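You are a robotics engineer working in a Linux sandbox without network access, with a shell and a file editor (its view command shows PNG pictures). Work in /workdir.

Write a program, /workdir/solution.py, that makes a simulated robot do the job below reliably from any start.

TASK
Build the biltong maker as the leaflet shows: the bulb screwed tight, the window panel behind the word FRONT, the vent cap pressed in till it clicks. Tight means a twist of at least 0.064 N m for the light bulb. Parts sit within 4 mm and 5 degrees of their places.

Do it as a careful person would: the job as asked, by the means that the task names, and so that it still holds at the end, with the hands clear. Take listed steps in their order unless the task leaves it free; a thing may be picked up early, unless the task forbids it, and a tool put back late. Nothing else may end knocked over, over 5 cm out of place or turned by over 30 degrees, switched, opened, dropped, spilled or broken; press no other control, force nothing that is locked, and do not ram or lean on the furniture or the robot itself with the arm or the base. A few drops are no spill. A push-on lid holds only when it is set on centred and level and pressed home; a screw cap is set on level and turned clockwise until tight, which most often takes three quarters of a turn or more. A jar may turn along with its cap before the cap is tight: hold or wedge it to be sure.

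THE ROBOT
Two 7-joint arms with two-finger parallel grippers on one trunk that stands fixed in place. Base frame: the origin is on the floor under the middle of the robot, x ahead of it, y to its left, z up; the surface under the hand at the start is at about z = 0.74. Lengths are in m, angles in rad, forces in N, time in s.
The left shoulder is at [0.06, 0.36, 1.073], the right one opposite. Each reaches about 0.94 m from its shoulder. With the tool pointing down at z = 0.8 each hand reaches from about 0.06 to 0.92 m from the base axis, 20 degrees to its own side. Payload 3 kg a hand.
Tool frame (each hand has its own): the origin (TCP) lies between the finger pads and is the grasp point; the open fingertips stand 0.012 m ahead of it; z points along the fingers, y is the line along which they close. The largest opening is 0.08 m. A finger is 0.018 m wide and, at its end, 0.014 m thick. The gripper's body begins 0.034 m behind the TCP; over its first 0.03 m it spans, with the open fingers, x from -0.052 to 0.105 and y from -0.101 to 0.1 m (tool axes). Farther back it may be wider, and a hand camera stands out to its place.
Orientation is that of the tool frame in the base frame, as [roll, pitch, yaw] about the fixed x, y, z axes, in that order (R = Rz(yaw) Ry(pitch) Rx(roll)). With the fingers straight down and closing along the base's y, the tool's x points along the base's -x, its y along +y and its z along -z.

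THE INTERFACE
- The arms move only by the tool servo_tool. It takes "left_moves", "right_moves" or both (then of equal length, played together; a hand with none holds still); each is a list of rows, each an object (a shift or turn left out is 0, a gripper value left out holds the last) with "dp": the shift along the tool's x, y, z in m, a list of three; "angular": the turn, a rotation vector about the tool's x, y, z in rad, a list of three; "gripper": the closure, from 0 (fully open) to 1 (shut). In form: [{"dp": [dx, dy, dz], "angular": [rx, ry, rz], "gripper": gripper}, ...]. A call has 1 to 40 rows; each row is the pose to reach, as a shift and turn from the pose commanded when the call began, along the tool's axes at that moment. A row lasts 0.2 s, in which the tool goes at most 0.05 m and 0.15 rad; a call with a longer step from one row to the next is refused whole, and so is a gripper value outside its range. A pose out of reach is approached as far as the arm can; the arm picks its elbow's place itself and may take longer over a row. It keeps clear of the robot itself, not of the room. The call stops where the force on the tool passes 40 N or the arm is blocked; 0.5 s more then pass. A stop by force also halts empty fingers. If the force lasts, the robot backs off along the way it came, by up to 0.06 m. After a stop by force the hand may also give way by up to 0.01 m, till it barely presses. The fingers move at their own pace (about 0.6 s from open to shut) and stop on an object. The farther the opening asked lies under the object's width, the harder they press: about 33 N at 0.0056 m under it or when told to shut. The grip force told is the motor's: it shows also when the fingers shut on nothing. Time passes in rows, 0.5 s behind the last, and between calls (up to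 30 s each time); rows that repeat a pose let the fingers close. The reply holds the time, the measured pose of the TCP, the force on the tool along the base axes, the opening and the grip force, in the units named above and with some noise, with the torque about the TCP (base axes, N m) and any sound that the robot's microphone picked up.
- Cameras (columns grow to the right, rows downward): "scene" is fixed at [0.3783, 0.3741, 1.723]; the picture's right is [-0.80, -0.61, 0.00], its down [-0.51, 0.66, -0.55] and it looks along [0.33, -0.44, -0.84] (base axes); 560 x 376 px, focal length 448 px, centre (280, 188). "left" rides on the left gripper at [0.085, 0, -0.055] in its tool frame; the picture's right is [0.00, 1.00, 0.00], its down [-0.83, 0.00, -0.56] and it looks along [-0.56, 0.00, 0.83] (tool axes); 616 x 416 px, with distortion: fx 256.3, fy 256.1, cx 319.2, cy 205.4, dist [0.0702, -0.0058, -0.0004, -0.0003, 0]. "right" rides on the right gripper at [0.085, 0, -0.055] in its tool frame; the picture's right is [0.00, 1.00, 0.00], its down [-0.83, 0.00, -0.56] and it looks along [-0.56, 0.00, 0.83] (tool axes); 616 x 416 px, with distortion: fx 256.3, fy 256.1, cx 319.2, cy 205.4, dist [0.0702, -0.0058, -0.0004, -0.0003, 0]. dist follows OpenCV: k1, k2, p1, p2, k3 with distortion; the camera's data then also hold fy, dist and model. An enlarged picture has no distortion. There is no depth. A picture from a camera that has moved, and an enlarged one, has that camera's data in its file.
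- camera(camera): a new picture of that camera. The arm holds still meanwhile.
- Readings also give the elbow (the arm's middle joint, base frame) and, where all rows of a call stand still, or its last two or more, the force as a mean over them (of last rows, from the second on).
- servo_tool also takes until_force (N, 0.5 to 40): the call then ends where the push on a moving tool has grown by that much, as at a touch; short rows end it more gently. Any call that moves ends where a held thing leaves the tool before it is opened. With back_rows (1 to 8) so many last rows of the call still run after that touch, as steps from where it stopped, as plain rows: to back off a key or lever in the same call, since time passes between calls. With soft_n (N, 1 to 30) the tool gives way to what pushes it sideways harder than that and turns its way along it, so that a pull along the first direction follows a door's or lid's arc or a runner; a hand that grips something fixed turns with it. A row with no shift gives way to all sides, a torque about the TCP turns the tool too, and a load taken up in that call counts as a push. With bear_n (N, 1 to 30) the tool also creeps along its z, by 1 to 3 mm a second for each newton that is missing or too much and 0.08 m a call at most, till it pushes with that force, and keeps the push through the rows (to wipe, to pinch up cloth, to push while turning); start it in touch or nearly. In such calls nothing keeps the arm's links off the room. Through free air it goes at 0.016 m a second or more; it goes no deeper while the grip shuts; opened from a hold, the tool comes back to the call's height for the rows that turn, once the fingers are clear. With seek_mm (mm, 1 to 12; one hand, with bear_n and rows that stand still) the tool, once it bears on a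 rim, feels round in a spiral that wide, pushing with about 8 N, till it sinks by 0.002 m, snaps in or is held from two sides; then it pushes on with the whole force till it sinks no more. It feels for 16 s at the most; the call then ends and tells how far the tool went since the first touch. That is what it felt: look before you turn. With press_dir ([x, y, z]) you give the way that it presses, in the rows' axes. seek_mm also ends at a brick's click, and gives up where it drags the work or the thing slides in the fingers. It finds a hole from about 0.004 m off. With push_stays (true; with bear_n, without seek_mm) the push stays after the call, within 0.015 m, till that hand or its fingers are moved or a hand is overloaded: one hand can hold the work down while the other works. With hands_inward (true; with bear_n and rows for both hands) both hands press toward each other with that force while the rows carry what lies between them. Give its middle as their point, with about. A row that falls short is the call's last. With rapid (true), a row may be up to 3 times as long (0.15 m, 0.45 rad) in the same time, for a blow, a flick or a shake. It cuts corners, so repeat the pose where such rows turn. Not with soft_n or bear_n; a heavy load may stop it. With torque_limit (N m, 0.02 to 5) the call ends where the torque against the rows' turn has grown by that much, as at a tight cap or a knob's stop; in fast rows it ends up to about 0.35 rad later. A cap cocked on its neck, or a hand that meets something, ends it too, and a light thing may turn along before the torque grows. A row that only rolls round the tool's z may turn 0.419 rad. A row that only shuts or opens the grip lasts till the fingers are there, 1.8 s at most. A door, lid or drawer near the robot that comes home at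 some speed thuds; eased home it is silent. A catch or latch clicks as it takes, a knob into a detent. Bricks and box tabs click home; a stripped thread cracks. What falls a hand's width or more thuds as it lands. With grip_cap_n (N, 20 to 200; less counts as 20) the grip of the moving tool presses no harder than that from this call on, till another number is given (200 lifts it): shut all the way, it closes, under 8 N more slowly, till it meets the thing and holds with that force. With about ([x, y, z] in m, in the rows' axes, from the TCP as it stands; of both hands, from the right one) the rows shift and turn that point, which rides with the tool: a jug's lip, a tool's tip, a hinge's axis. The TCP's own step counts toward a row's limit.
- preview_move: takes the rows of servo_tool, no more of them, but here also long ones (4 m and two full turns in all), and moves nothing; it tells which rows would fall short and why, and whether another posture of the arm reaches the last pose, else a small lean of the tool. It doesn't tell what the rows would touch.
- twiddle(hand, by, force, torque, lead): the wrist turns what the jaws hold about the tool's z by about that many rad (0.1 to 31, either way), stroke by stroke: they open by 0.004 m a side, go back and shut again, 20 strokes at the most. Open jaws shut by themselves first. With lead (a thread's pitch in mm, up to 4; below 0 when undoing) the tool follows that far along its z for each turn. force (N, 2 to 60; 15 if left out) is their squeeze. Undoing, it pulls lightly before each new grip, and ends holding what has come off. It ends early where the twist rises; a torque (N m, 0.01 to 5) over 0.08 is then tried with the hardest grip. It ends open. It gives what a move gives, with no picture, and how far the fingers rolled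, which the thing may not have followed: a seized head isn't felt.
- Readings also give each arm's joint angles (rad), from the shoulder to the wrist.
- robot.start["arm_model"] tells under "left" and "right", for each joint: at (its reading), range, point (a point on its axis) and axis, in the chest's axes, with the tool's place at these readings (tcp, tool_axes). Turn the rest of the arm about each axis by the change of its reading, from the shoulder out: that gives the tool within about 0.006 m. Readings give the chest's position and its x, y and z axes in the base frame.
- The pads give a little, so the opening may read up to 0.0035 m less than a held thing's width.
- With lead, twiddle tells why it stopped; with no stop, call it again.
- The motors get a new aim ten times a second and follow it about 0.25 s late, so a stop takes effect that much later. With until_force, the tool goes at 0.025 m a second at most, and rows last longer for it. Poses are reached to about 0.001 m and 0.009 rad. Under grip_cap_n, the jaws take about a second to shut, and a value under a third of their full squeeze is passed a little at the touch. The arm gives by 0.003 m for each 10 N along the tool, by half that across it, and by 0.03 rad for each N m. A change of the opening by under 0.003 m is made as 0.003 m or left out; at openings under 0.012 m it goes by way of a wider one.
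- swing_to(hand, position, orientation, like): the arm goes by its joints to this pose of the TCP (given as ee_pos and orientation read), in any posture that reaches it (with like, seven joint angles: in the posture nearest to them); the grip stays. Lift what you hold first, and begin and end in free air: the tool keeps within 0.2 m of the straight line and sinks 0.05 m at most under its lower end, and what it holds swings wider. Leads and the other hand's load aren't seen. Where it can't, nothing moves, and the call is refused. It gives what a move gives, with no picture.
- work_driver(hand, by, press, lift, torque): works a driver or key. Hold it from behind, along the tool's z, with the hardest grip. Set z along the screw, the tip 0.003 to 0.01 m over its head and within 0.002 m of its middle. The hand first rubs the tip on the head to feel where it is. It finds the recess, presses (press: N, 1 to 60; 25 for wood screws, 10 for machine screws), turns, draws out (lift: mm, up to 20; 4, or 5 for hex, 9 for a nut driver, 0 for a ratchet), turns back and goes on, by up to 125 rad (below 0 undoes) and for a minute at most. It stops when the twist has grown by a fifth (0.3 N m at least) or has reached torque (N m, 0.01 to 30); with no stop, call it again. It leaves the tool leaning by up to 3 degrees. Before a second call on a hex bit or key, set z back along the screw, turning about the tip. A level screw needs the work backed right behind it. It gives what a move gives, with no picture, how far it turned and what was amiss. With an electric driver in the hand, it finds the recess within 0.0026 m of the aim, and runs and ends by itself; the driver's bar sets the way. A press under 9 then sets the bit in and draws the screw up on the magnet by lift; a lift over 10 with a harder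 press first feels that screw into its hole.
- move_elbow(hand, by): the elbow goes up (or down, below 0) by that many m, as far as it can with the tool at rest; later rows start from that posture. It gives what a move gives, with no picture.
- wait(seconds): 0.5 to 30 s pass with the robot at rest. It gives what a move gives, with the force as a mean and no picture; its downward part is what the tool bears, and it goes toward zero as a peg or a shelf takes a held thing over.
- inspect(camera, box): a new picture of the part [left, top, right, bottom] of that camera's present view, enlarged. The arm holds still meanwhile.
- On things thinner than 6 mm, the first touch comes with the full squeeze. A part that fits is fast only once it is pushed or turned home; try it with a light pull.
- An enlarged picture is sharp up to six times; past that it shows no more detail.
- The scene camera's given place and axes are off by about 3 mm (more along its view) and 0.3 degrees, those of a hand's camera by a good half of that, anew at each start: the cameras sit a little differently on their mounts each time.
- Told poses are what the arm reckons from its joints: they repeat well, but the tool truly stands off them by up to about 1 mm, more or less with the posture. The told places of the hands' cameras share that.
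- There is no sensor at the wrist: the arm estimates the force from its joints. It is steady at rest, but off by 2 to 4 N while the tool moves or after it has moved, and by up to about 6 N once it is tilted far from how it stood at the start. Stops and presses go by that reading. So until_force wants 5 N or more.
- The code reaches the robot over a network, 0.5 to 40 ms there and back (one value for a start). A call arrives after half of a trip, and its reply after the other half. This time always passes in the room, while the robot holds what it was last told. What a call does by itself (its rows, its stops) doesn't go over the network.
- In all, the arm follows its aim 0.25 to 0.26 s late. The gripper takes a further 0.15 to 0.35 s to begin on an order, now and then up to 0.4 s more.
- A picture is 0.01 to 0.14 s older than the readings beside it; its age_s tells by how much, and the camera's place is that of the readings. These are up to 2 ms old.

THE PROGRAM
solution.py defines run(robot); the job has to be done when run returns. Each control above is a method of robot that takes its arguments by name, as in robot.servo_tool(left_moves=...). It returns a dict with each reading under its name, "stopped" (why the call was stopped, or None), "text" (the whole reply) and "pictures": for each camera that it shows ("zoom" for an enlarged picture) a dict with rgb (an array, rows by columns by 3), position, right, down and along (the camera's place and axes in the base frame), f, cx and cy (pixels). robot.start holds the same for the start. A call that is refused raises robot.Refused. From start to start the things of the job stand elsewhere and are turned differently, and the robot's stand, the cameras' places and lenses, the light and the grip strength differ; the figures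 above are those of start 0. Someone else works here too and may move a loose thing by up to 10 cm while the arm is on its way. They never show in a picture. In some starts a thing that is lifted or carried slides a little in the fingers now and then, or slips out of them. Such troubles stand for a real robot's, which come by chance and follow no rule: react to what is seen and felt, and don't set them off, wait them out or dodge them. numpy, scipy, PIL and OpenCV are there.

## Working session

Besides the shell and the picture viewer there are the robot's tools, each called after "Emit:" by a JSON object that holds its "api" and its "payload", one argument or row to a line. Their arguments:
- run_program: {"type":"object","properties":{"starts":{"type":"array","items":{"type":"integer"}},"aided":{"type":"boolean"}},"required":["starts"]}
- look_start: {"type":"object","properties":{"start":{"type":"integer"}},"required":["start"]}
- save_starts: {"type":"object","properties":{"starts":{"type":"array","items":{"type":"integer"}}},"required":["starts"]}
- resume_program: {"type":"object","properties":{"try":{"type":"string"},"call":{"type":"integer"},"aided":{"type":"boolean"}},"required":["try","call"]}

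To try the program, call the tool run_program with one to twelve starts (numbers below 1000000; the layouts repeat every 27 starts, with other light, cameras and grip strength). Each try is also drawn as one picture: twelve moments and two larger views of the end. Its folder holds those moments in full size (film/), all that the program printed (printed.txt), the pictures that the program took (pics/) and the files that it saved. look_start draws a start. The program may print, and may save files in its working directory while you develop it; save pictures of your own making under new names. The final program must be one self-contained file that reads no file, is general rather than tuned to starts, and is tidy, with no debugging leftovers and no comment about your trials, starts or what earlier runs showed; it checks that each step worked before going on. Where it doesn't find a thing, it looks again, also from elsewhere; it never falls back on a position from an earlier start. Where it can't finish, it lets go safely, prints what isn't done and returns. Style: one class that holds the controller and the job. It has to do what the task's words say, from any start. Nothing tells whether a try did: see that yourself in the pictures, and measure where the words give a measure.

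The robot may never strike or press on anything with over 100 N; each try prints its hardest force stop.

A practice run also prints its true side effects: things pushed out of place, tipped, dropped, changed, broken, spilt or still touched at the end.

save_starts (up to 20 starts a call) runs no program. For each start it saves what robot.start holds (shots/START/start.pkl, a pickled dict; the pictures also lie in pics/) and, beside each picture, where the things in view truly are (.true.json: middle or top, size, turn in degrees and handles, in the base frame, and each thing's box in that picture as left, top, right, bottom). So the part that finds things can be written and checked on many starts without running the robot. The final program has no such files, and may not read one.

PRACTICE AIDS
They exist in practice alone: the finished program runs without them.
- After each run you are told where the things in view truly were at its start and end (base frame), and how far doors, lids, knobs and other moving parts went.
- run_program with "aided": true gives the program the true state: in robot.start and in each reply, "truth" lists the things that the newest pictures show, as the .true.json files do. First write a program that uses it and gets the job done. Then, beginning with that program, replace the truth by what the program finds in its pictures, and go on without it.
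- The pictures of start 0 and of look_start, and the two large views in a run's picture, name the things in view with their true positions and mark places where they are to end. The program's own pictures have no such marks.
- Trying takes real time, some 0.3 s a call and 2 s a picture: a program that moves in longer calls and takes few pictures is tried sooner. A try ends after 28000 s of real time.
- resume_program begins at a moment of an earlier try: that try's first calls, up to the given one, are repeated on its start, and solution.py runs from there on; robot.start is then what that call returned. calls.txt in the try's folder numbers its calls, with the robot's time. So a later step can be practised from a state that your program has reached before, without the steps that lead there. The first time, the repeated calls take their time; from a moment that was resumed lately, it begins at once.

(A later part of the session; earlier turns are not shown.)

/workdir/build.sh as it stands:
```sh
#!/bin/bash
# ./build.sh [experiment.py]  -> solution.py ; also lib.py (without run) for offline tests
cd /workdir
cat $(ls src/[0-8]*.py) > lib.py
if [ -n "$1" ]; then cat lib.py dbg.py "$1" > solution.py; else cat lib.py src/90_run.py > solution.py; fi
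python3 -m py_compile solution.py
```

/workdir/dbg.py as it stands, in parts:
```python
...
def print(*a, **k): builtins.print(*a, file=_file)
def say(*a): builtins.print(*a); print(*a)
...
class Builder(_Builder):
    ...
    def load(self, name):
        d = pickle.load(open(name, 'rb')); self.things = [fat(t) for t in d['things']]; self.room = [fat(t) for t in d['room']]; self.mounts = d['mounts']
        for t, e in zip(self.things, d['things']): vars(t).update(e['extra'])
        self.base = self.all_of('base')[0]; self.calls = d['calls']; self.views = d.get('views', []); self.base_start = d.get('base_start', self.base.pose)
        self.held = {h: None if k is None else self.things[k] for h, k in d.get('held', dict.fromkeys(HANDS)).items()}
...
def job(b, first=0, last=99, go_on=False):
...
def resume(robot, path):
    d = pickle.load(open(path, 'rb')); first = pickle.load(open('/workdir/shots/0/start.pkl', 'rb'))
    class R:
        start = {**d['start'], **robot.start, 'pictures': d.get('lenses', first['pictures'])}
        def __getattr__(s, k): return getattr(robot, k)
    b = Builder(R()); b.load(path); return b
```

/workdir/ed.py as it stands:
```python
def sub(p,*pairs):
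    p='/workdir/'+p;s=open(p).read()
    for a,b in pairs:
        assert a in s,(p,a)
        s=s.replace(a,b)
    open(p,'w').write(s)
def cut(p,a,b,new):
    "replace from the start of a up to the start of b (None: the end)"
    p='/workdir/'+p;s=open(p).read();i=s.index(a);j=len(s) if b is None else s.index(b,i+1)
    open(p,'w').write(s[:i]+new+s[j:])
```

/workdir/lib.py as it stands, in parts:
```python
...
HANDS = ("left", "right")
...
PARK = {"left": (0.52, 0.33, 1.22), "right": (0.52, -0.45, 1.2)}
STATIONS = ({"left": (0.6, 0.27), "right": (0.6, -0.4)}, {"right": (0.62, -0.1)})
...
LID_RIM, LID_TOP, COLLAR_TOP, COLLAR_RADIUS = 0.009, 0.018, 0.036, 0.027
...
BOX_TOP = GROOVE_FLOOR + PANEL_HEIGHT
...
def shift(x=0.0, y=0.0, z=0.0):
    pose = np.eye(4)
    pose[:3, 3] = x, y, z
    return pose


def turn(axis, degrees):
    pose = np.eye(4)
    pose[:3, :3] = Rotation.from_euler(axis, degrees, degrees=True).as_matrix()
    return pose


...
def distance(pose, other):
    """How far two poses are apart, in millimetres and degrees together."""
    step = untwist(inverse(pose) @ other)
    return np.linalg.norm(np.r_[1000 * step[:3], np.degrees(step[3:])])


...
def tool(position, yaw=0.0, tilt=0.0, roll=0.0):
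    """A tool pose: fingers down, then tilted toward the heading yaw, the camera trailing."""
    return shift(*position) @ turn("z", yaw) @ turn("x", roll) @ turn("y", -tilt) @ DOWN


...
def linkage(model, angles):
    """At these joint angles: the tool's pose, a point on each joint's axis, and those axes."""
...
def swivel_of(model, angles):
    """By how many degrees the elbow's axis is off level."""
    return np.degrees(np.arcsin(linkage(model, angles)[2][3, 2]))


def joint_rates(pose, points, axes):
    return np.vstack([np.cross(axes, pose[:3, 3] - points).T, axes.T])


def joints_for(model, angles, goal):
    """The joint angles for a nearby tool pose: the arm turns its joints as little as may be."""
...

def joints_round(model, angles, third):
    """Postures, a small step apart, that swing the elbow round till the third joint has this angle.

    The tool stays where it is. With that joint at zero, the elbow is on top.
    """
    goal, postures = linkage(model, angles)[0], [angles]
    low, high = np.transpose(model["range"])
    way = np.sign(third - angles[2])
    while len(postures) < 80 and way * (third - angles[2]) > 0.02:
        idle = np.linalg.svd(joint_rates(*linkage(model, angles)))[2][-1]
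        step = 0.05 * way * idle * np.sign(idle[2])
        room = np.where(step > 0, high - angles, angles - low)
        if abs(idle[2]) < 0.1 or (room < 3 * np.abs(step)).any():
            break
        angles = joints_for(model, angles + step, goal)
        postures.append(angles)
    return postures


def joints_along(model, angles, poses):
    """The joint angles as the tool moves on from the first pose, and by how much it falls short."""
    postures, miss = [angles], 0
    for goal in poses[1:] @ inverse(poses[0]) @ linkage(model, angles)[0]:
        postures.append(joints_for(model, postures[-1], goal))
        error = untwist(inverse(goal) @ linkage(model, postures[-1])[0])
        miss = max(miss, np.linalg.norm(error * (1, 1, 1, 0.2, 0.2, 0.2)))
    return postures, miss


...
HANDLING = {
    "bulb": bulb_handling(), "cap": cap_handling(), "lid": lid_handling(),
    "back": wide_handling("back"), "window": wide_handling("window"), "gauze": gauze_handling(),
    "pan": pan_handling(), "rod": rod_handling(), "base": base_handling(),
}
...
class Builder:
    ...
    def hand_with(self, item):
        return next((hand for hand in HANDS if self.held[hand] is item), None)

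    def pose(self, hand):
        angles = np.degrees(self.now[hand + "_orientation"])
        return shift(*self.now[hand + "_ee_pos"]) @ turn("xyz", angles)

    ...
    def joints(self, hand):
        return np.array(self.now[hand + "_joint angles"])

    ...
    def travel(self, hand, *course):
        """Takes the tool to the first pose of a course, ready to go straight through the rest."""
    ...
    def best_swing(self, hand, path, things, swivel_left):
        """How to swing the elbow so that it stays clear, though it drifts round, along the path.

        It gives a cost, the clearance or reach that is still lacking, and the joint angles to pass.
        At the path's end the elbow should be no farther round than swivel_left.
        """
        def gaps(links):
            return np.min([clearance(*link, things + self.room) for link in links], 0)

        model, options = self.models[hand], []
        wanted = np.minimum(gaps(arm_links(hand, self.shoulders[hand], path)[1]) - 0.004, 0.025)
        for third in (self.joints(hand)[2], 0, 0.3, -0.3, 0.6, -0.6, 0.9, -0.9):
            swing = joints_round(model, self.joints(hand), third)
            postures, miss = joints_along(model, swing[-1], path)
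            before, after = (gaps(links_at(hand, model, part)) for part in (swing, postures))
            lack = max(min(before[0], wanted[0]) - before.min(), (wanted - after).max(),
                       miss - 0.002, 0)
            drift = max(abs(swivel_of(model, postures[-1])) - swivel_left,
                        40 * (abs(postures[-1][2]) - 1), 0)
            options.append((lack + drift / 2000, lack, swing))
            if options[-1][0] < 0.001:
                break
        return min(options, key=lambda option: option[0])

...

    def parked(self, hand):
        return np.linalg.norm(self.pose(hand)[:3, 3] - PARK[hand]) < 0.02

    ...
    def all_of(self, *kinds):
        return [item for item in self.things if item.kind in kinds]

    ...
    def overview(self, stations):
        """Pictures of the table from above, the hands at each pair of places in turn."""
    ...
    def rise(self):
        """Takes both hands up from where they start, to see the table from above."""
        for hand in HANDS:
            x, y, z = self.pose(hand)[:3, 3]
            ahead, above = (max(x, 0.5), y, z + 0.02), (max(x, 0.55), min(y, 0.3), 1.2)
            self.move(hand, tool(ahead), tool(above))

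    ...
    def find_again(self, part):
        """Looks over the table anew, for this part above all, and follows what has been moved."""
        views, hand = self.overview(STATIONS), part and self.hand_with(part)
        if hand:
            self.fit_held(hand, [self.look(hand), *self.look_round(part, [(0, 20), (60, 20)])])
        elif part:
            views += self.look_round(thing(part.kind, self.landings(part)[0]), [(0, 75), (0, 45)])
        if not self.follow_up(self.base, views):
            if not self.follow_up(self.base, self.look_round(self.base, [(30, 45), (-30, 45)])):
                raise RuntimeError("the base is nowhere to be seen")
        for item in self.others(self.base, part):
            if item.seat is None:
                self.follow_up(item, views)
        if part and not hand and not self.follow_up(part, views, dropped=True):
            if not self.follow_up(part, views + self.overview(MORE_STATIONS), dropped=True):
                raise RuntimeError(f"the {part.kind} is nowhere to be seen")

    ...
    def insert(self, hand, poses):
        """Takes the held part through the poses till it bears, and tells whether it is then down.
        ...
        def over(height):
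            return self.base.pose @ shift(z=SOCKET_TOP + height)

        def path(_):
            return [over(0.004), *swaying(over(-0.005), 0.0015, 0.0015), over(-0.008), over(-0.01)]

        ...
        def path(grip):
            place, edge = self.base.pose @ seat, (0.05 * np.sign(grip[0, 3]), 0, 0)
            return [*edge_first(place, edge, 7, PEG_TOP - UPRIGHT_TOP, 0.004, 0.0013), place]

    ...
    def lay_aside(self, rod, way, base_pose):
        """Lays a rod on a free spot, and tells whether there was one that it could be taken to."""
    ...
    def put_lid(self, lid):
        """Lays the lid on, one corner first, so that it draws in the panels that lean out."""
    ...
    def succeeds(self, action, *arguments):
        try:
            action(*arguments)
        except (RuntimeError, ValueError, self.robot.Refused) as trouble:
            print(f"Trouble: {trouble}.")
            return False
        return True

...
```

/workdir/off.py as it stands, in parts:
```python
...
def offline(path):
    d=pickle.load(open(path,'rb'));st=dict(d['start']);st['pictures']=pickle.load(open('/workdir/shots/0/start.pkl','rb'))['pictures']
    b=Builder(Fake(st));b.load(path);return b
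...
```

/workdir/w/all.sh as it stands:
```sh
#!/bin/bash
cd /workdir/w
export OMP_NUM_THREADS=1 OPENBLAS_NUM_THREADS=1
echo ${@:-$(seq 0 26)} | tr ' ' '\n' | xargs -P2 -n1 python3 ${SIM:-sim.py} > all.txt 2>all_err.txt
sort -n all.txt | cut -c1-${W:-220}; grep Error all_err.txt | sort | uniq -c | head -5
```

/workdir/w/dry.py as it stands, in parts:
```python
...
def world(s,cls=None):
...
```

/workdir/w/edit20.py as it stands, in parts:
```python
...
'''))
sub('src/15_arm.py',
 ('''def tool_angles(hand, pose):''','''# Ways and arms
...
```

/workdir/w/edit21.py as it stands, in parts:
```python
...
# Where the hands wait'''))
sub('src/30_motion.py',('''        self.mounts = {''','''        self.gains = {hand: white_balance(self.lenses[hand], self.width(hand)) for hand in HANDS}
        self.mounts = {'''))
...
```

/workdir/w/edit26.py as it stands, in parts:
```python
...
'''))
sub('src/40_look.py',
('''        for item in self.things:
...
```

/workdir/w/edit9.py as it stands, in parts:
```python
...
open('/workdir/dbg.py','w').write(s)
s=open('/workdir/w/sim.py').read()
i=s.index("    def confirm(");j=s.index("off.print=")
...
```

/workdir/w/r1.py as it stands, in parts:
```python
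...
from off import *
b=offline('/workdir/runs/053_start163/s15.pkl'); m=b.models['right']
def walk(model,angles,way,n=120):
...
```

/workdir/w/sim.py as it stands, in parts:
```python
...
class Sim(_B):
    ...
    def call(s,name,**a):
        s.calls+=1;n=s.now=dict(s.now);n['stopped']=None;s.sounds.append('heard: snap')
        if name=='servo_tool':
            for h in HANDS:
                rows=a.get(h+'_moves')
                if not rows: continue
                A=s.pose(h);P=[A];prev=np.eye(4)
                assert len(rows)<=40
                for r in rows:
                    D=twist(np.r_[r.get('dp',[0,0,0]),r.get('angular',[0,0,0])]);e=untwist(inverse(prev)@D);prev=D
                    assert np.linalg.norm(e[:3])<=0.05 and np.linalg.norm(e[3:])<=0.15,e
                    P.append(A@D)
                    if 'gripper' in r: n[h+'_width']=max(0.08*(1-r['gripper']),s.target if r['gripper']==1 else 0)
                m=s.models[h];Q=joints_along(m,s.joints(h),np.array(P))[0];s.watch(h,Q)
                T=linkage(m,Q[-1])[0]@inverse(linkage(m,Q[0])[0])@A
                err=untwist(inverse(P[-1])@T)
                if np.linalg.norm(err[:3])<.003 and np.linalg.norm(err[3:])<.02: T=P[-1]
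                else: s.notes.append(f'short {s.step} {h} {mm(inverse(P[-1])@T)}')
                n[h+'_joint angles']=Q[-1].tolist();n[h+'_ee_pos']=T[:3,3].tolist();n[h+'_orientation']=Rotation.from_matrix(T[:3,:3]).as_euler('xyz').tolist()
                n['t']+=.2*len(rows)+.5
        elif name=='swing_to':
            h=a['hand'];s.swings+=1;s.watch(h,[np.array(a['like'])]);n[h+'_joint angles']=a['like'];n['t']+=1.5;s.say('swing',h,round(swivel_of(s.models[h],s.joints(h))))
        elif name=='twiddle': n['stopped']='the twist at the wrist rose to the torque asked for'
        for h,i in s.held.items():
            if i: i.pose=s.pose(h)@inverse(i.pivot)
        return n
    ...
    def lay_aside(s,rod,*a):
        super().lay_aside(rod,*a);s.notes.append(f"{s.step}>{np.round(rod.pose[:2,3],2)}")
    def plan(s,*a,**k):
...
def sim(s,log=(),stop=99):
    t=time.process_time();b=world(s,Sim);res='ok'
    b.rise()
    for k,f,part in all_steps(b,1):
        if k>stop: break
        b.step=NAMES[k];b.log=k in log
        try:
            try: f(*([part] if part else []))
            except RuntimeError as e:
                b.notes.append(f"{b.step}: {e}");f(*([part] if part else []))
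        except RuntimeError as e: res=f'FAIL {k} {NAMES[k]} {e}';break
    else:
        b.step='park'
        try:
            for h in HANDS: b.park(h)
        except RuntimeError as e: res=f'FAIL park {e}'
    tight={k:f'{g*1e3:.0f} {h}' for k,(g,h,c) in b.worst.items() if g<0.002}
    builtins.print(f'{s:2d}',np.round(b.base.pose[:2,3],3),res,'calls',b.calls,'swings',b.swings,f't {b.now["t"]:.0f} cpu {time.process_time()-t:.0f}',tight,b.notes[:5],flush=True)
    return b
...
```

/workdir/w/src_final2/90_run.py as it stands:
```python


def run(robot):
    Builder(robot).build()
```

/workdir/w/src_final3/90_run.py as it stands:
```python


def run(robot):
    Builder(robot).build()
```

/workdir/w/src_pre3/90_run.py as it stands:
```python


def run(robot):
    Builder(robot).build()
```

```bash
cd /workdir && python3 - <<'E'
import glob,json,numpy as np
np.set_printoptions(suppress=True,precision=3)
P=sorted(glob.glob('runs/052_start156/pics/*.json'))
for p in P:
    n=int(p.split('/')[-1][:3])
    if 270<n<365:
        j=json.load(open(p)); print(n,np.round(j['position'],3),np.round(j['along'],2))
E
sed -n 285,325p runs/052_start156/calls.txt | tr '\n' ';'; echo; grep -n "PLAN rod\|GRIP rod\|go \|====" runs/053_start156/log.txt | awk '/==== g1/,/==== r2/' | cut -c1-110
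```

```text
275 [0.4   0.015 1.019] [ 0.84 -0.48 -0.26]
276 [ 0.872 -0.121  1.081] [-0.56 -0.   -0.83]
278 [0.698 0.301 1.086] [ 0.56  0.04 -0.83]
282 [0.698 0.301 1.015] [ 0.56  0.04 -0.83]
285 [0.697 0.3   1.057] [ 0.56  0.04 -0.83]
296 [ 0.742 -0.224  1.102] [-0.    0.89 -0.45]
298 [ 0.399 -0.056  1.021] [ 0.84  0.48 -0.26]
299 [0.846 0.149 1.065] [-0.56 -0.07 -0.83]
308 [0.846 0.079 1.08 ] [-0.56  0.01 -0.83]
309 [ 0.4   -0.056  1.021] [ 0.84  0.48 -0.26]
311 [ 0.535 -0.54   0.877] [ 0.56 -0.   -0.83]
316 [ 0.534 -0.543  0.807] [ 0.56  0.   -0.83]
326 [0.471 0.155 1.039] [ 0.57 -0.82 -0.05]
327 [ 0.767 -0.107  1.082] [ 0.14  0.56 -0.82]
337 [0.471 0.155 1.039] [ 0.57 -0.82 -0.05]
338 [ 0.756 -0.107  1.09 ] [ 0.14  0.56 -0.82]
344 [ 0.502 -0.097  0.876] [-0.01 -0.56 -0.83]
348 [ 0.504 -0.098  0.807] [ 0.   -0.56 -0.83]
356 [ 0.41  -0.194  1.113] [ 0.84  0.48 -0.26]
357 [0.709 0.063 1.082] [-0.   -0.56 -0.83]
285 736.8 s servo_tool;286 738.5 s swing_to;287 742.5 s servo_tool;288 742.5 s inspect;289 742.5 s inspect;290 746.2 s servo_tool;291 747.7 s servo_tool;292 749.0 s servo_tool;293 752.0 s servo_tool;294 753.1 s servo_tool;295 755.4 s servo_tool;296 756.6 s servo_tool;297 758.7 s servo_tool;298 758.7 s inspect;299 758.8 s inspect;300 772.2 s servo_tool;301 773.4 s swing_to;302 774.7 s swing_to;303 776.1 s swing_to;304 779.5 s servo_tool;305 779.5 s inspect;306 781.6 s servo_tool;307 783.6 s servo_tool;308 785.9 s servo_tool;309 786.0 s inspect;310 787.8 s servo_tool;311 790.5 s servo_tool;312 795.3 s servo_tool;313 798.2 s servo_tool;314 799.4 s servo_tool;315 802.9 s servo_tool;316 803.0 s inspect;317 803.0 s inspect;318 806.5 s servo_tool;319 808.0 s servo_tool;320 809.4 s servo_tool;321 811.9 s servo_tool;322 813.2 s servo_tool;323 815.8 s servo_tool;324 817.1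 s servo_tool;325 819.3 s servo_tool;
186:==== g1
187:PLAN rod cost 0.61 right [0, 0, 6, -90, 0, 0] spin 180 cpu 1.8
188:PLAN rod cost 0.62 right [0, 0, 6, -90, 0, 0] spin 180 cpu 1.6
189:PLAN rod cost 0.37 right [0, 0, 6, -90, 0, 0] spin 180 cpu 1.7
190:PLAN rod cost 0.61 right [0, 0, 6, -90, 0, 0] spin 180 cpu 4.3
191:  [255] t=662 go right [ 0.62 -0.54  0.82 -0.    0.   -0.  ] elbow y -0.42 sw -2 cpu 0.1
208:  [263] t=677 go left [ 0.6   0.27  1.23  0.    0.   -8.  ] elbow y 0.34 sw 1 cpu 0.1
209:  [265] t=681 go right [ 0.6  -0.4   1.23  0.    0.   -8.  ] elbow y -0.37 sw 0 cpu 0.1
210:  [267] t=683 go right [ 0.62 -0.1   1.23  0.    0.   -8.  ] elbow y -0.30 sw 4 cpu 0.1
211:  [269] t=688 go right [  0.59  -0.54   1.     0.     0.   -19.  ] elbow y -0.40 sw -2 cpu 0.1
212:  [271] t=691 go right [ 0.49 -0.54  0.97  0.    0.    5.  ] elbow y -0.38 sw 1 cpu 0.0
215:PLAN rod cost 0.62 right [0, 0, 6, -90, 0, 0] spin 180 cpu 1.8
216:PLAN rod cost 0.63 right [0, 0, 6, -90, 0, 0] spin 180 cpu 1.7
217:PLAN rod cost 0.38 right [0, 0, 6, -90, 0, 0] spin 180 cpu 1.7
218:PLAN rod cost 0.62 right [0, 0, 6, -90, 0, 0] spin 180 cpu 4.1
219:  [273] t=716 go right [ 0.66 -0.51  0.82 -1.19 -0.   -0.  ] elbow y -0.41 sw -2 cpu 0.1
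222:  [279] GRIP rod w 0.0112 f 24.0
223:  [283] t=738 go right [  0.78  -0.02   1.03  89.69 -10.     0.01] elbow y -0.25 sw 11 cpu 0.5
224:  [286] t=745 go left [  0.53   0.08   1.07 -55.     0.    53.  ] elbow y 0.37 sw -5 cpu 0.1
237:==== s13 call 298 t=762
238:==== r0
239:PLAN rod cost 0.62 left [0, 0, 6, -90, 0, 0] spin 0 cpu 1.6
240:PLAN rod cost 0.38 left [0, 0, 6, -90, 0, 0] spin 0 cpu 1.7
241:PLAN rod cost 0.62 left [0, 0, 6, -90, 0, 0] spin 0 cpu 3.8
242:  [299] t=774 go right [ 0.52 -0.45  1.2   0.    0.   -0.  ] elbow y -0.36 sw 1 cpu 0.1
243:  [300] t=777 go left [  0.5   -0.18   0.82 -90.36   0.     0.  ] elbow y 0.10 sw 17 cpu 0.1
246:  [308] GRIP rod w 0.0109 f 23.9
247:  [311] t=798 go left [  0.71  -0.02   1.03 -90.24  -0.    -0.01] elbow y 0.22 sw 3 cpu 0.5
248:  [313] t=802 go right [ 0.5  -0.14  1.13 30.    0.   41.  ] elbow y -0.37 sw -4 cpu 0.0
260:==== s14 call 325 t=818
261:==== r1
262:PLAN rod cost 0.09 right [0, 0, -1, 90, 0, 0] spin 0 cpu 1.7
263:PLAN rod cost 0.09 right [0, 0, -1, 90, 0, 0] spin 0 cpu 4.1
264:  [326] t=828 go left [ 0.52  0.33  1.22  0.    0.   -0.  ] elbow y 0.39 sw -6 cpu 0.1
265:  [327] t=832 go right [ 0.54 -0.    0.83 92.89  0.    0.  ] elbow y -0.22 sw -2 cpu 0.1
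268:  [333] GRIP rod w 0.0112 f 24.4
269:  [337] t=850 go right [ 0.74 -0.02  1.02 89.62  0.    0.01] elbow y -0.23 sw -5 cpu 0.7
270:  [339] t=856 go left [  0.5    0.07   1.13 -55.     0.    41.  ] elbow y 0.42 sw -9 cpu 0.1
282:==== s15 call 351 t=872
283:==== r2
```

```bash
cd /workdir && python3 - <<'E'
import glob,json,numpy as np
np.set_printoptions(suppress=True,precision=3)
P=sorted(glob.glob('runs/052_start156/pics/*.json'))
for p in P:
    n=int(p.split('/')[-1][:3])
    if 360<n<400:
        j=json.load(open(p)); print(n,np.round(j['position'],3),np.round(j['along'],2))
E
sed -n 325,350p runs/052_start156/calls.txt | tr '\n' ';'; ls runs/052_start156/film; cat w/mont.py
```

```text
366 [0.71  0.062 1.092] [-0.01 -0.56 -0.83]
367 [ 0.41  -0.194  1.113] [ 0.84  0.48 -0.26]
370 [ 0.545 -0.09   0.884] [-0.03  0.56 -0.83]
375 [ 0.544 -0.09   0.814] [-0.02  0.56 -0.83]
380 [0.523 0.27  1.295] [ 0.44 -0.   -0.9 ]
383 [ 0.522 -0.4    1.296] [ 0.44 -0.   -0.9 ]
385 [ 0.543 -0.101  1.298] [ 0.44 -0.   -0.9 ]
388 [ 0.432 -0.006  1.162] [ 0.26  0.01 -0.97]
391 [ 0.352 -0.006  0.991] [ 0.81 -0.   -0.59]
393 [ 0.443 -0.3    1.296] [ 0.44 -0.01 -0.9 ]
396 [0.472 0.081 1.295] [ 0.45 -0.01 -0.9 ]
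398 [0.524 0.269 1.296] [ 0.44  0.   -0.9 ]
325 819.3 s servo_tool;326 819.3 s inspect;327 819.3 s inspect;328 830.5 s servo_tool;329 834.3 s servo_tool;330 834.4 s inspect;331 835.6 s servo_tool;332 837.6 s servo_tool;333 840.1 s servo_tool;334 840.2 s inspect;335 842.0 s servo_tool;336 844.7 s servo_tool;337 848.5 s servo_tool;338 850.1 s servo_tool;339 850.1 s inspect;340 851.6 s servo_tool;341 855.3 s servo_tool;342 855.4 s inspect;343 858.1 s servo_tool;344 858.1 s inspect;345 861.9 s servo_tool;346 864.6 s servo_tool;347 864.7 s inspect;348 866.5 s servo_tool;349 868.7 s servo_tool;350 868.7 s inspect;00_0s.png
01_29s.png
02_83s.png
03_115s.png
04_150s.png
05_269s.png
06_338s.png
07_430s.png
08_536s.png
09_714s.png
10_883s.png
11_1043s.png
import sys
from PIL import Image
def mont(paths,out,cols=3,W=500):
    ims=[Image.open(p).convert('RGB') for p in paths]
    ims=[i.resize((W,int(i.size[1]*W/i.size[0]))) for i in ims]
    H=max(i.size[1] for i in ims)
    o=Image.new('RGB',(W*cols,H*((len(ims)+cols-1)//cols)))
    for k,i in enumerate(ims): o.paste(i,((k%cols)*W,(k//cols)*H))
    o.save(out)
if __name__=='__main__':
    mont([f'{sys.argv[2]}/pics/{int(n):03d}_zoom.png' for n in sys.argv[3:]],sys.argv[1])
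```

```bash
cd /workdir && cp lib.py w/lib_final3.py && cat > w/edit27.py <<'E'
import sys; sys.path.insert(0,'/workdir')
from ed import *
cut('src/15_arm.py','def joints_round(','def joints_along(','''def joints_round(model, angles, way):
    """Postures, a small step apart, that swing the elbow round one way till it is far over.

    The tool stays where it is.
    """
    def lean(posture):
        return np.abs([posture[2], swivel_of(model, posture) / 60])

    goal, postures, step = linkage(model, angles)[0], [angles], way * np.eye(7)[2]
    (low, high), farthest = np.transpose(model["range"]), np.maximum(lean(angles) + 0.1, 1)
    while len(postures) < 100 and (lean(angles) < farthest).all():
        idle = np.linalg.svd(joint_rates(*linkage(model, angles)))[2][-1]
        step = 0.05 * idle * np.sign(idle @ step)
        if (np.where(step > 0, high - angles, angles - low) < 3 * np.abs(step)).any():
            break
        angles = joints_for(model, angles + step, goal)
        postures.append(angles)
    return postures


def elbow_swings(model, angles):
    """Swings of the elbow, as postures: none at all, then up to the top, then to either side.

    With the third joint at zero, the elbow is on top.
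    """
    yield [angles]
    rounds = [joints_round(model, angles, way) for way in (1, -1)]
    swings = [postures[:last + 1] for postures in rounds for last in range(len(postures))]
    for third in (0, 0.3, -0.3, 0.6, -0.6, 0.9, -0.9):
        yield min(swings, key=lambda swing: abs(swing[-1][2] - third) + 0.003 * len(swing))


''')
sub('src/30_motion.py',
('''        for third in (self.joints(hand)[2], 0, 0.3, -0.3, 0.6, -0.6, 0.9, -0.9):
            swing = joints_round(model, self.joints(hand), third)
''','''        for swing in elbow_swings(model, self.joints(hand)):
'''),
('''    def parked(self, hand):''','''    def unwind(self, hand):
        """Brings an arm whose shoulder has wound far round back to its first posture."""
        if abs(self.joints(hand)[2]) > 1.2:
            self.travel(hand, tool(PARK[hand]))
            self.swing(hand, np.array([self.joints(hand), self.models[hand]["at"]]))

    def parked(self, hand):'''))
sub('src/40_look.py',
('''        views, hand = self.overview(STATIONS), part and self.hand_with(part)
''','''        for hand in HANDS:
            self.unwind(hand)
        views, hand = self.overview(STATIONS), part and self.hand_with(part)
'''))
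E
python3 w/edit27.py && ./build.sh && python3 - <<'E'
import re
s=open('/workdir/w/sim.py').read()
s=s.replace('''        super().lay_aside(rod,*a);s.notes.append(f"{s.step}>{np.round(rod.pose[:2,3],2)}")''','''        r=super().lay_aside(rod,*a);s.notes.append(f"{s.step}>{np.round(rod.pose[:2,3],2)}");return r
    def fits_elsewhere(s,*a): return False''')
s=s.replace('''                n[h+'_joint angles']=Q[-1].tolist();''','''                q3=max(abs(q[2]) for q in Q)
                if q3>getattr(s,'q3',(0,))[0]: s.q3=(round(float(q3),2),s.step,h[0])
                n[h+'_joint angles']=Q[-1].tolist();''')
s=s.replace('''res,'calls',b.calls''','''res,b.q3,'calls',b.calls''')
s=s.replace('''t=time.process_time();b=world(s,Sim);res='ok'
''','''t=time.process_time();b=world(s%27,Sim);res='ok'
    if s>=27:
        R=np.random.default_rng(s)
        for it in b.things:
            if it.kind in('base','lid','pan','cap'): it.pose=it.home=it.pose@shift(*R.normal(size=2)*(.002 if it.kind=='base' else .004))@turn('z',R.normal()*(.5 if it.kind=='base' else 2))
        b.base_start=b.base.pose
''')
open('/workdir/w/sim.py','w').write(s)
E
cat > w/r2.py <<'E'
from sim import *
b0=offline('/workdir/runs/053_start163/s15.pkl')
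for seed in range(6):
    b=Sim(b0.robot); vars(b).update({k:v for k,v in vars(offline('/workdir/runs/053_start163/s15.pkl')).items()}); b.calls=0;b.step='lid'
    q=np.array([1.677,-0.513,-1.023,2.695,0.487,-0.178,-0.965])+np.random.default_rng(seed).normal(size=7)*.05*(seed>0)
    for h,q in (('right',q),('left',np.array([0.555, 0.588, -0.103, 1.375, -0.04, 1.028, -1.079]))):
        T=linkage(b.models[h],q)[0]; b.now={**b.now,h+'_joint angles':q.tolist(),h+'_ee_pos':T[:3,3].tolist(),h+'_orientation':Rotation.from_matrix(T[:3,:3]).as_euler('xyz').tolist()}
    try: b.put_lid(b.all_of('lid')[0]); r='ok'
    except RuntimeError as e: r=e
    builtins.print(seed,r,b.q3,b.swings,b.calls,np.round(b.joints('right'),2))
E
cd w; export OMP_NUM_THREADS=1; echo new; python3 r2.py; cp ../lib.py lib_new.py; cp lib_final3.py ../lib.py; echo old; python3 r2.py; cp lib_new.py ../lib.py
```

```text
new
0 ok (0.41, 'lid', 'r') 8 33 [ 0.5   0.63  0.03  1.23 -0.02  1.08 -0.  ]
1 ok (0.4, 'lid', 'r') 8 33 [ 0.49  0.63  0.04  1.23 -0.03  1.08  0.  ]
2 ok (0.38, 'lid', 'r') 8 33 [ 0.49  0.63  0.04  1.23 -0.02  1.08  0.  ]
3 ok (0.43, 'lid', 'r') 9 34 [ 0.5   0.63  0.03  1.23 -0.02  1.08  0.  ]
4 ok (0.44, 'lid', 'r') 8 33 [ 0.5   0.63  0.03  1.23 -0.02  1.08  0.  ]
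5 ok (0.39, 'lid', 'r') 8 33 [ 0.48  0.63  0.05  1.23 -0.04  1.08  0.01]
old
0 ok (1.16, 'lid', 'r') 8 36 [ 0.5   0.62  0.03  1.23 -0.02  1.07  0.  ]
1 ok (1.14, 'lid', 'r') 7 35 [ 0.5   0.62  0.03  1.23 -0.02  1.07  0.  ]
2 ok (0.42, 'lid', 'l') 8 33 [ 0.49  0.63  0.04  1.23 -0.02  1.08  0.  ]
3 ok (1.07, 'lid', 'r') 9 37 [ 0.5   0.62  0.03  1.23 -0.02  1.07 -0.  ]
4 ok (1.05, 'lid', 'r') 8 36 [ 0.5   0.63  0.03  1.23 -0.02  1.08 -0.  ]
5 ok (1.17, 'lid', 'r') 8 36 [ 0.5   0.63  0.03  1.23 -0.02  1.07  0.  ]
```

```bash
cd /workdir && ./build.sh && cmp lib.py w/lib_new.py; time W=170 w/all.sh
```

```text
Still running in the background as job /tmp/bash_jobs.1000/fa4b37955add (pid 21073).
```

```bash
cat /tmp/bash_jobs.1000/fa4b37955add/stdout /tmp/bash_jobs.1000/fa4b37955add/stderr
```

```text
 0 [ 0.695 -0.12 ] ok (0.69, 'lid', 'r') calls 354 swings 18 t 689 cpu 60 {} ['room2>[0.52 0.24]']
 1 [0.745 0.03 ] ok (0.93, 'cap', 'l') calls 324 swings 18 t 624 cpu 56 {} ['room2>[ 0.64 -0.46]']
 2 [ 0.695 -0.12 ] ok (0.98, 'cap', 'l') calls 362 swings 16 t 694 cpu 69 {} ['room1>[ 0.58 -0.62]', 'room2>[ 0.58 -0.66]']
 3 [ 0.695 -0.12 ] ok (1.18, 'r0', 'r') calls 341 swings 15 t 653 cpu 58 {} ['room2>[ 0.62 -0.6 ]']
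 4 [ 0.719 -0.07 ] ok (1.1, 'cap', 'l') calls 351 swings 9 t 680 cpu 63 {} ['room2>[ 0.58 -0.52]']
 5 [ 0.695 -0.12 ] ok (0.99, 'g1', 'r') calls 350 swings 14 t 667 cpu 75 {} ['room0>[ 0.58 -0.58]', 'room2>[ 0.58 -0.62]']
 6 [0.769 0.06 ] ok (1.03, 'back', 'l') calls 363 swings 22 t 693 cpu 74 {} ['room1>[ 0.58 -0.2 ]', 'room2>[0.58 0.46]']
 7 [ 0.775 -0.104] ok (0.99, 'g0', 'l') calls 403 swings 20 t 750 cpu 80 {} ['room0>[0.58 0.14]', 'room1>[ 0.82 -0.36]', 'room2>[ 0.68 -0.62]']
 8 [ 0.695 -0.02 ] ok (1.15, 'pan', 'l') calls 317 swings 8 t 606 cpu 59 {} ['room2>[0.5  0.32]']
 9 [ 0.781 -0.108] ok (1.02, 'g0', 'l') calls 373 swings 13 t 709 cpu 71 {} ['room1>[ 0.58 -0.54]', 'room2>[ 0.72 -0.62]']
10 [ 0.769 -0.138] ok (2.04, 'g0', 'l') calls 395 swings 28 t 728 cpu 90 {} ['room1>[ 0.68 -0.58]', 'room2>[ 0.68 -0.62]']
11 [0.765 0.056] ok (1.17, 'back', 'l') calls 360 swings 24 t 697 cpu 72 {} ['room1>[0.58 0.46]', 'room2>[ 0.72 -0.42]']
12 [ 0.745 -0.02 ] ok (1.29, 'back', 'l') calls 341 swings 25 t 658 cpu 60 {} ['room2>[ 0.62 -0.5 ]']
13 [ 0.745 -0.07 ] ok (0.9, 'g0', 'l') calls 339 swings 7 t 654 cpu 58 {} ['room2>[ 0.62 -0.54]']
14 [ 0.719 -0.02 ] ok (1.13, 'lid', 'l') calls 346 swings 15 t 650 cpu 53 {} ['room2>[0.52 0.34]']
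15 [ 0.767 -0.148] ok (1.28, 'window', 'r') calls 400 swings 25 t 755 cpu 79 {} ['room1>[ 0.68 -0.58]', 'room2>[ 0.68 -0.62]']
16 [ 0.745 -0.02 ] ok (0.97, 'r2', 'r') calls 341 swings 21 t 649 cpu 64 {} ['room2>[ 0.74 -0.5 ]']
17 [0.695 0.03 ] ok (1.03, 'r2', 'l') calls 328 swings 14 t 646 cpu 78 {} ['room2>[0.48 0.48]', 'lack r2 1', 'lack r2 1']
18 [ 0.745 -0.07 ] ok (1.16, 'g0', 'r') calls 339 swings 4 t 663 cpu 62 {} ['room2>[ 0.62 -0.56]']
19 [ 0.695 -0.02 ] ok (1.0, 'g0', 'r') calls 319 swings 13 t 603 cpu 55 {} ['room2>[ 0.62 -0.28]']
20 [ 0.695 -0.02 ] ok (1.02, 'r1', 'r') calls 322 swings 13 t 623 cpu 64 {} ['room2>[0.5  0.38]']
21 [ 0.745 -0.02 ] ok (1.14, 'cap', 'l') calls 344 swings 26 t 664 cpu 63 {} ['room2>[ 0.62 -0.54]']
22 [0.695 0.03 ] ok (1.03, 'r1', 'r') calls 337 swings 22 t 672 cpu 77 {} ['room2>[0.5  0.24]', 'lack r2 1', 'lack r2 4']
23 [ 0.745 -0.02 ] ok (1.01, 'cap', 'l') calls 352 swings 18 t 669 cpu 65 {} ['room2>[0.62 0.48]']
24 [ 0.695 -0.12 ] ok (0.97, 'g1', 'r') calls 345 swings 24 t 647 cpu 69 {} ['room2>[0.48 0.24]']
25 [ 0.745 -0.02 ] ok (0.94, 'g1', 'r') calls 318 swings 11 t 607 cpu 62 {} ['room2>[ 0.62 -0.5 ]']
26 [ 0.745 -0.12 ] ok (0.99, 'g0', 'l') calls 360 swings 14 t 683 cpu 65 {} ['room2>[0.54 0.16]']

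real	15m35.272s
user	30m5.229s
sys	0m10.184s
```

```bash
cd /workdir/w && OMP_NUM_THREADS=1 python3 sim.py 10 - 11 2>&1 | cut -c1-200 | head -70
```

```text
    PLAN gauze 1.55 left [-45, 6, 219, 0, 0, 45] right [45, 5, 214, 180, 0, 0]
    go left [  0.7   -0.07   1.02 -90.    -0.5   15.  ] -> [ 0.65  0.16  1.02 -6.   -1.7  45.  ]
       sw 12 [ 1.27  0.27 -0.86  2.35  0.39 -0.15  0.01] cpu 0.1
      best_swing left 20 [0.021 0.   ] [ 1.27  0.27 -0.86  2.35  0.39 -0.15  0.01] miss 0.0 [ 0.63  0.16  1.22 -6.   -1.7  45.  ]
    swing left 12
    go left [ 0.63  0.16  1.22 -6.   -1.7  45.  ] -> [   0.56    0.04    1.07 -110.      0.     45.  ]
      best_swing left 28 [0.023 0.001] [ 2.31  0.46 -2.04  2.2   0.58  0.42 -0.14] miss 0.001 [   0.56    0.04    1.07 -110.      0.     45.  ]
      best_swing left 15 [0.023 0.   ] [ 2.31  0.46 -2.04  2.2   0.58  0.42 -0.14] miss 0.001 [  0.6    0.1    1.14 -58.    -0.85  45.  ]
      best_swing left 8 [0.021 0.   ] [ 2.31  0.46 -2.04  2.2   0.58  0.42 -0.14] miss 0.001 [  0.62   0.13   1.18 -32.    -1.27  45.  ]
      best_swing left 5 [0.019 0.   ] [ 2.31  0.46 -2.04  2.2   0.58  0.42 -0.14] miss 0.0 [  0.62   0.15   1.2  -19.    -1.49  45.  ]
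    swing left 37
      best_swing left 5 [0.019 0.   ] [ 2.23  0.55 -1.97  2.2   1.05  0.53 -0.67] miss 0.0 [  0.62   0.13   1.18 -32.    -1.27  45.  ]
    swing left 37
      best_swing left 8 [0.018 0.   ] [ 2.2   0.58 -1.96  2.2   1.28  0.68 -1.02] miss 0.0 [  0.6    0.1    1.14 -58.    -0.85  45.  ]
      best_swing left 5 [0.019 0.   ] [ 2.2   0.58 -1.96  2.2   1.28  0.68 -1.02] miss 0.0 [  0.61   0.12   1.16 -45.    -1.06  45.  ]
    swing left 37
      best_swing left 5 [0.018 0.   ] [ 2.15  0.59 -1.94  2.21  1.39  0.85 -1.29] miss 0.0 [  0.6    0.1    1.14 -58.    -0.85  45.  ]
    swing left 36
      best_swing left 15 [0.006 0.   ] [ 2.07  0.58 -1.9   2.19  1.44  1.02 -1.5 ] miss 0.0 [   0.56    0.04    1.07 -110.      0.     45.  ]
      best_swing left 8 [0.014 0.   ] [ 2.07  0.58 -1.9   2.19  1.44  1.02 -1.5 ] miss 0.0 [  0.58   0.07   1.11 -84.    -0.43  45.  ]
      best_swing left 5 [0.016 0.   ] [ 2.07  0.58 -1.9   2.19  1.44  1.02 -1.5 ] miss 0.0 [  0.59   0.09   1.12 -71.    -0.64  45.  ]
    swing left 35
      best_swing left 5 [0.014 0.   ] [ 1.98  0.55 -1.82  2.16  1.43  1.16 -1.69] miss 0.0 [  0.58   0.07   1.11 -84.    -0.43  45.  ]
      best_swing left 8 [0.005 0.   ] [ 1.87  0.46 -1.69  2.11  1.35  1.25 -1.85] miss 0.0 [   0.56    0.04    1.07 -110.      0.     45.  ]
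      best_swing left 5 [0.009 0.   ] [ 1.87  0.46 -1.69  2.11  1.35  1.25 -1.85] miss 0.0 [  0.57   0.06   1.09 -97.    -0.21  45.  ]
    swing left 21
    swing left 11
    swing left 4
    swing left 2
    swing left 0
       sw 0 [ 0.36  0.15  0.    1.99  0.87  1.18 -1.99] cpu 2.2
    go right [ 0.7  -0.34  1.06 90.    0.   29.  ] -> [ 0.53 -0.04  1.13 70.    0.   -0.  ]
    swing right -19
    swing right -8
    swing right 0
       sw 0 [ 0.3   0.01  0.3   1.88 -0.01  1.25 -0.62] cpu 0.2
    go left [   0.58    0.08    1.11 -110.      0.     45.  ] -> [ 0.52  0.33  1.22  0.    0.   -0.  ]
       sw 3 [-0.11 -0.32  0.15  2.03  0.05  1.43  0.03] cpu 0.1
    go right [ 0.53 -0.04  1.06 70.    0.   -0.  ] -> [  0.81  -0.3    1.01 180.    -5.    -0.  ]
       sw 2 [ 0.02  0.75  0.06  1.1   0.05  1.28 -3.1 ] cpu 1.4
    vantage cost 2.09
    go left [0.52 0.33 1.22 0.   0.   0.  ] -> [  0.63  -0.05   1.2  -60.     0.    17.  ]
       sw -8 [ 0.22  0.31  0.46  1.46 -0.02  1.13 -0.4 ] cpu 0.1
    vantage cost 3.97
    go left [  0.63  -0.05   1.2  -60.     0.    17.  ] -> [  0.52  -0.11   1.03 -70.     0.    41.  ]
       sw -10 [ 0.08  0.26  0.77  2.15  0.64  0.18 -1.05] cpu 0.1
10 [ 0.769 -0.138] ok (2.04, 'g0', 'l') calls 395 swings 28 t 728 cpu 84 {} ['room1>[ 0.68 -0.58]', 'room2>[ 0.68 -0.62]']
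```

```bash
cd /workdir && cat > e23.py <<'E'
def run(robot):
    b = resume(robot, '/workdir/runs/053_start163/s15.pkl')
    lid = b.all_of('lid')[0]
    lid.pose = shift(0.752, -0.048, 1.034) @ turn('z', -1)
    lid.pivot = lid.grip = min(HANDLING['lid'].grips, key=lambda g: distance(lid.pose @ g, b.pose('right')))
    lid.seats = [shift(z=BOX_TOP - LID_RIM)]
    b.held['right'] = lid
    say(b.joints('right')); b.succeeds(b.unwind, 'right'); say(b.joints('right'), b.pose('right')[:3, 3])
    b.succeeds(b.find_again, lid)
    job(b, 16)
E
./build.sh e23.py
```

```text
(no output)
```

Emit:
{"api": "resume_program", "payload": {
  "try": "052_start163",
  "call": 334
}}

```text
start 163: the program ran to its end; ended at 941 s after 80 calls; force stops 0; side effects: none; picture: runs/057_start163/film.png
truly, at the start (base frame, m): back panel middle [0.766, 0.362, 0.866], turned -2.0 degrees; window panel middle [0.762, 0.258, 0.866], turned -2.0 degrees; gauze panel middle [0.764, 0.316, 0.865], turned -2.0 degrees; gauze panel middle [0.76, 0.212, 0.865], turned -2.0 degrees; drip pan middle [0.582, -0.277, 0.749], turned -98.0 degrees; hanging rod middle [0.536, 0.043, 0.76], turned -98.0 degrees; hanging rod middle [0.571, 0.039, 0.76], turned -98.0 degrees; hanging rod middle [0.605, 0.034, 0.76], turned -98.0 degrees; vented lid middle [0.779, -0.287, 0.758], turned -91.0 degrees; light bulb middle [0.566, 0.241, 0.78], turned -103.0 degrees; vent cap middle [0.565, -0.12, 0.752], turned -70.0 degrees; bulb stand middle [0.566, 0.241, 0.752], turned -103.0 degrees; panel holder middle [0.763, 0.281, 0.758], turned -92.0 degrees; grooved base middle [0.745, 0.03, 0.804], turned -90.0 degrees; rod rest middle [0.57, 0.039, 0.75], turned -98.0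 degrees
truly, at the end (base frame, m): back panel middle [0.812, 0.03, 0.869], turned -90.0 degrees; window panel middle [0.676, 0.029, 0.869], turned -90.0 degrees; gauze panel middle [0.744, 0.132, 0.87], turned -180.0 degrees; gauze panel middle [0.744, -0.072, 0.869], turned 0.0 degrees; drip pan middle [0.744, 0.032, 0.867], turned -90.0 degrees; hanging rod middle [0.709, 0.029, 0.971], turned -90.0 degrees; hanging rod middle [0.743, 0.029, 0.971], turned -90.0 degrees; hanging rod middle [0.778, 0.031, 0.971], turned -90.0 degrees; vented lid middle [0.744, 0.03, 0.995], turned -90.0 degrees; light bulb middle [0.744, 0.03, 0.815], turned -101.0 degrees; vent cap middle [0.744, 0.03, 1.015], turned -70.0 degrees
[ 2.791 -1.36  -1.395  1.246 -1.501  1.606  0.407]
[ 0.119 -0.307 -0.271  2.058 -0.084  1.377 -0.127] [ 0.5197 -0.4501  1.1996]
failed: [] calls 378 t 940
```

```bash
cd /workdir && sed -n 191,222p runs/053_start156/log.txt | grep -v "File\|~~\|^    [a-z]" | cut -c1-170; grep "rod" runs/053_start156/truth.txt | head -14
```

```text
  [255] t=662 go right [ 0.62 -0.54  0.82 -0.    0.   -0.  ] elbow y -0.42 sw -2 cpu 0.1
  [256] fit36 rod [ 0.6179 -0.5412  0.746 ] ypr [89.82  0.    0.  ] q 0.57 moved [-1.2  2.1 -0. ]mm [ 0.    0.   -0.18]deg
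  [260] fit37 rod [ 0.6179 -0.5417  0.746 ] ypr [89.98 -0.    0.  ] q 0.00 moved [-0.5 -0.  -0. ]mm [-0.   -0.    0.15]deg
TROUBLE [262] the fingers didn't get round the rod

  [263] t=677 go left [ 0.6   0.27  1.23  0.    0.   -8.  ] elbow y 0.34 sw 1 cpu 0.1
  [265] t=681 go right [ 0.6  -0.4   1.23  0.    0.   -8.  ] elbow y -0.37 sw 0 cpu 0.1
  [267] t=683 go right [ 0.62 -0.1   1.23  0.    0.   -8.  ] elbow y -0.30 sw 4 cpu 0.1
  [269] t=688 go right [  0.59  -0.54   1.     0.     0.   -19.  ] elbow y -0.40 sw -2 cpu 0.1
  [271] t=691 go right [ 0.49 -0.54  0.97  0.    0.    5.  ] elbow y -0.38 sw 1 cpu 0.0
  [272] SEARCH 1 rod
  [272] follow_up True rod [ 0.6606 -0.5117  0.746 ] ypr [88.81  0.    0.  ] q 0.00 moved [ 30.  -42.6  -0. ]mm [ 0.   -0.   -1.17]deg
PLAN rod cost 0.62 right [0, 0, 6, -90, 0, 0] spin 180 cpu 1.8
PLAN rod cost 0.63 right [0, 0, 6, -90, 0, 0] spin 180 cpu 1.7
PLAN rod cost 0.38 right [0, 0, 6, -90, 0, 0] spin 180 cpu 1.7
PLAN rod cost 0.62 right [0, 0, 6, -90, 0, 0] spin 180 cpu 4.1
  [273] t=716 go right [ 0.66 -0.51  0.82 -1.19 -0.   -0.  ] elbow y -0.41 sw -2 cpu 0.1
  [274] fit38 rod [ 0.6604 -0.5117  0.7459] ypr [88.85  0.    0.  ] q 0.64 moved [-0.1  0.1 -0. ]mm [-0.    0.    0.03]deg
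  [278] fit39 rod [ 0.6598 -0.5115  0.7459] ypr [88.84  0.    0.  ] q 0.67 moved [ 0.3  0.7 -0. ]mm [-0. -0. -0.]deg
  [279] GRIP rod w 0.0112 f 24.0
[4] hanging rod [0.541, -0.004, 0.76] yaw -87.0 tilt 7
[4] hanging rod [0.503, -0.182, 0.746] yaw 90.0 tilt 0
[4] hanging rod [0.611, 0.0, 0.76] yaw -87.0 tilt 7
[10] rod rest [0.576, -0.002, 0.75] yaw -87.0 tilt 0
[43] hanging rod [0.62, -0.54, 0.746] yaw 180.0 tilt 9
[260] hanging rod [0.662, -0.51, 0.746] yaw 179.0 tilt 95
[287] hanging rod [0.778, -0.02, 1.021] yaw -90.0 tilt 105
[297] hanging rod [0.778, -0.02, 0.971] yaw -90.0 tilt 111
[314] hanging rod [0.707, -0.02, 1.021] yaw 90.0 tilt 0
[324] hanging rod [0.708, -0.02, 0.971] yaw 90.0 tilt 0
[324] hanging rod [0.777, -0.02, 0.971] yaw -90.0 tilt 117
[340] hanging rod [0.743, -0.021, 1.02] yaw -90.0 tilt 7
[350] hanging rod [0.743, -0.022, 0.971] yaw -90.0 tilt 9
[400] hanging rod [0.708, -0.021, 0.971] yaw 90.0 tilt 2
```

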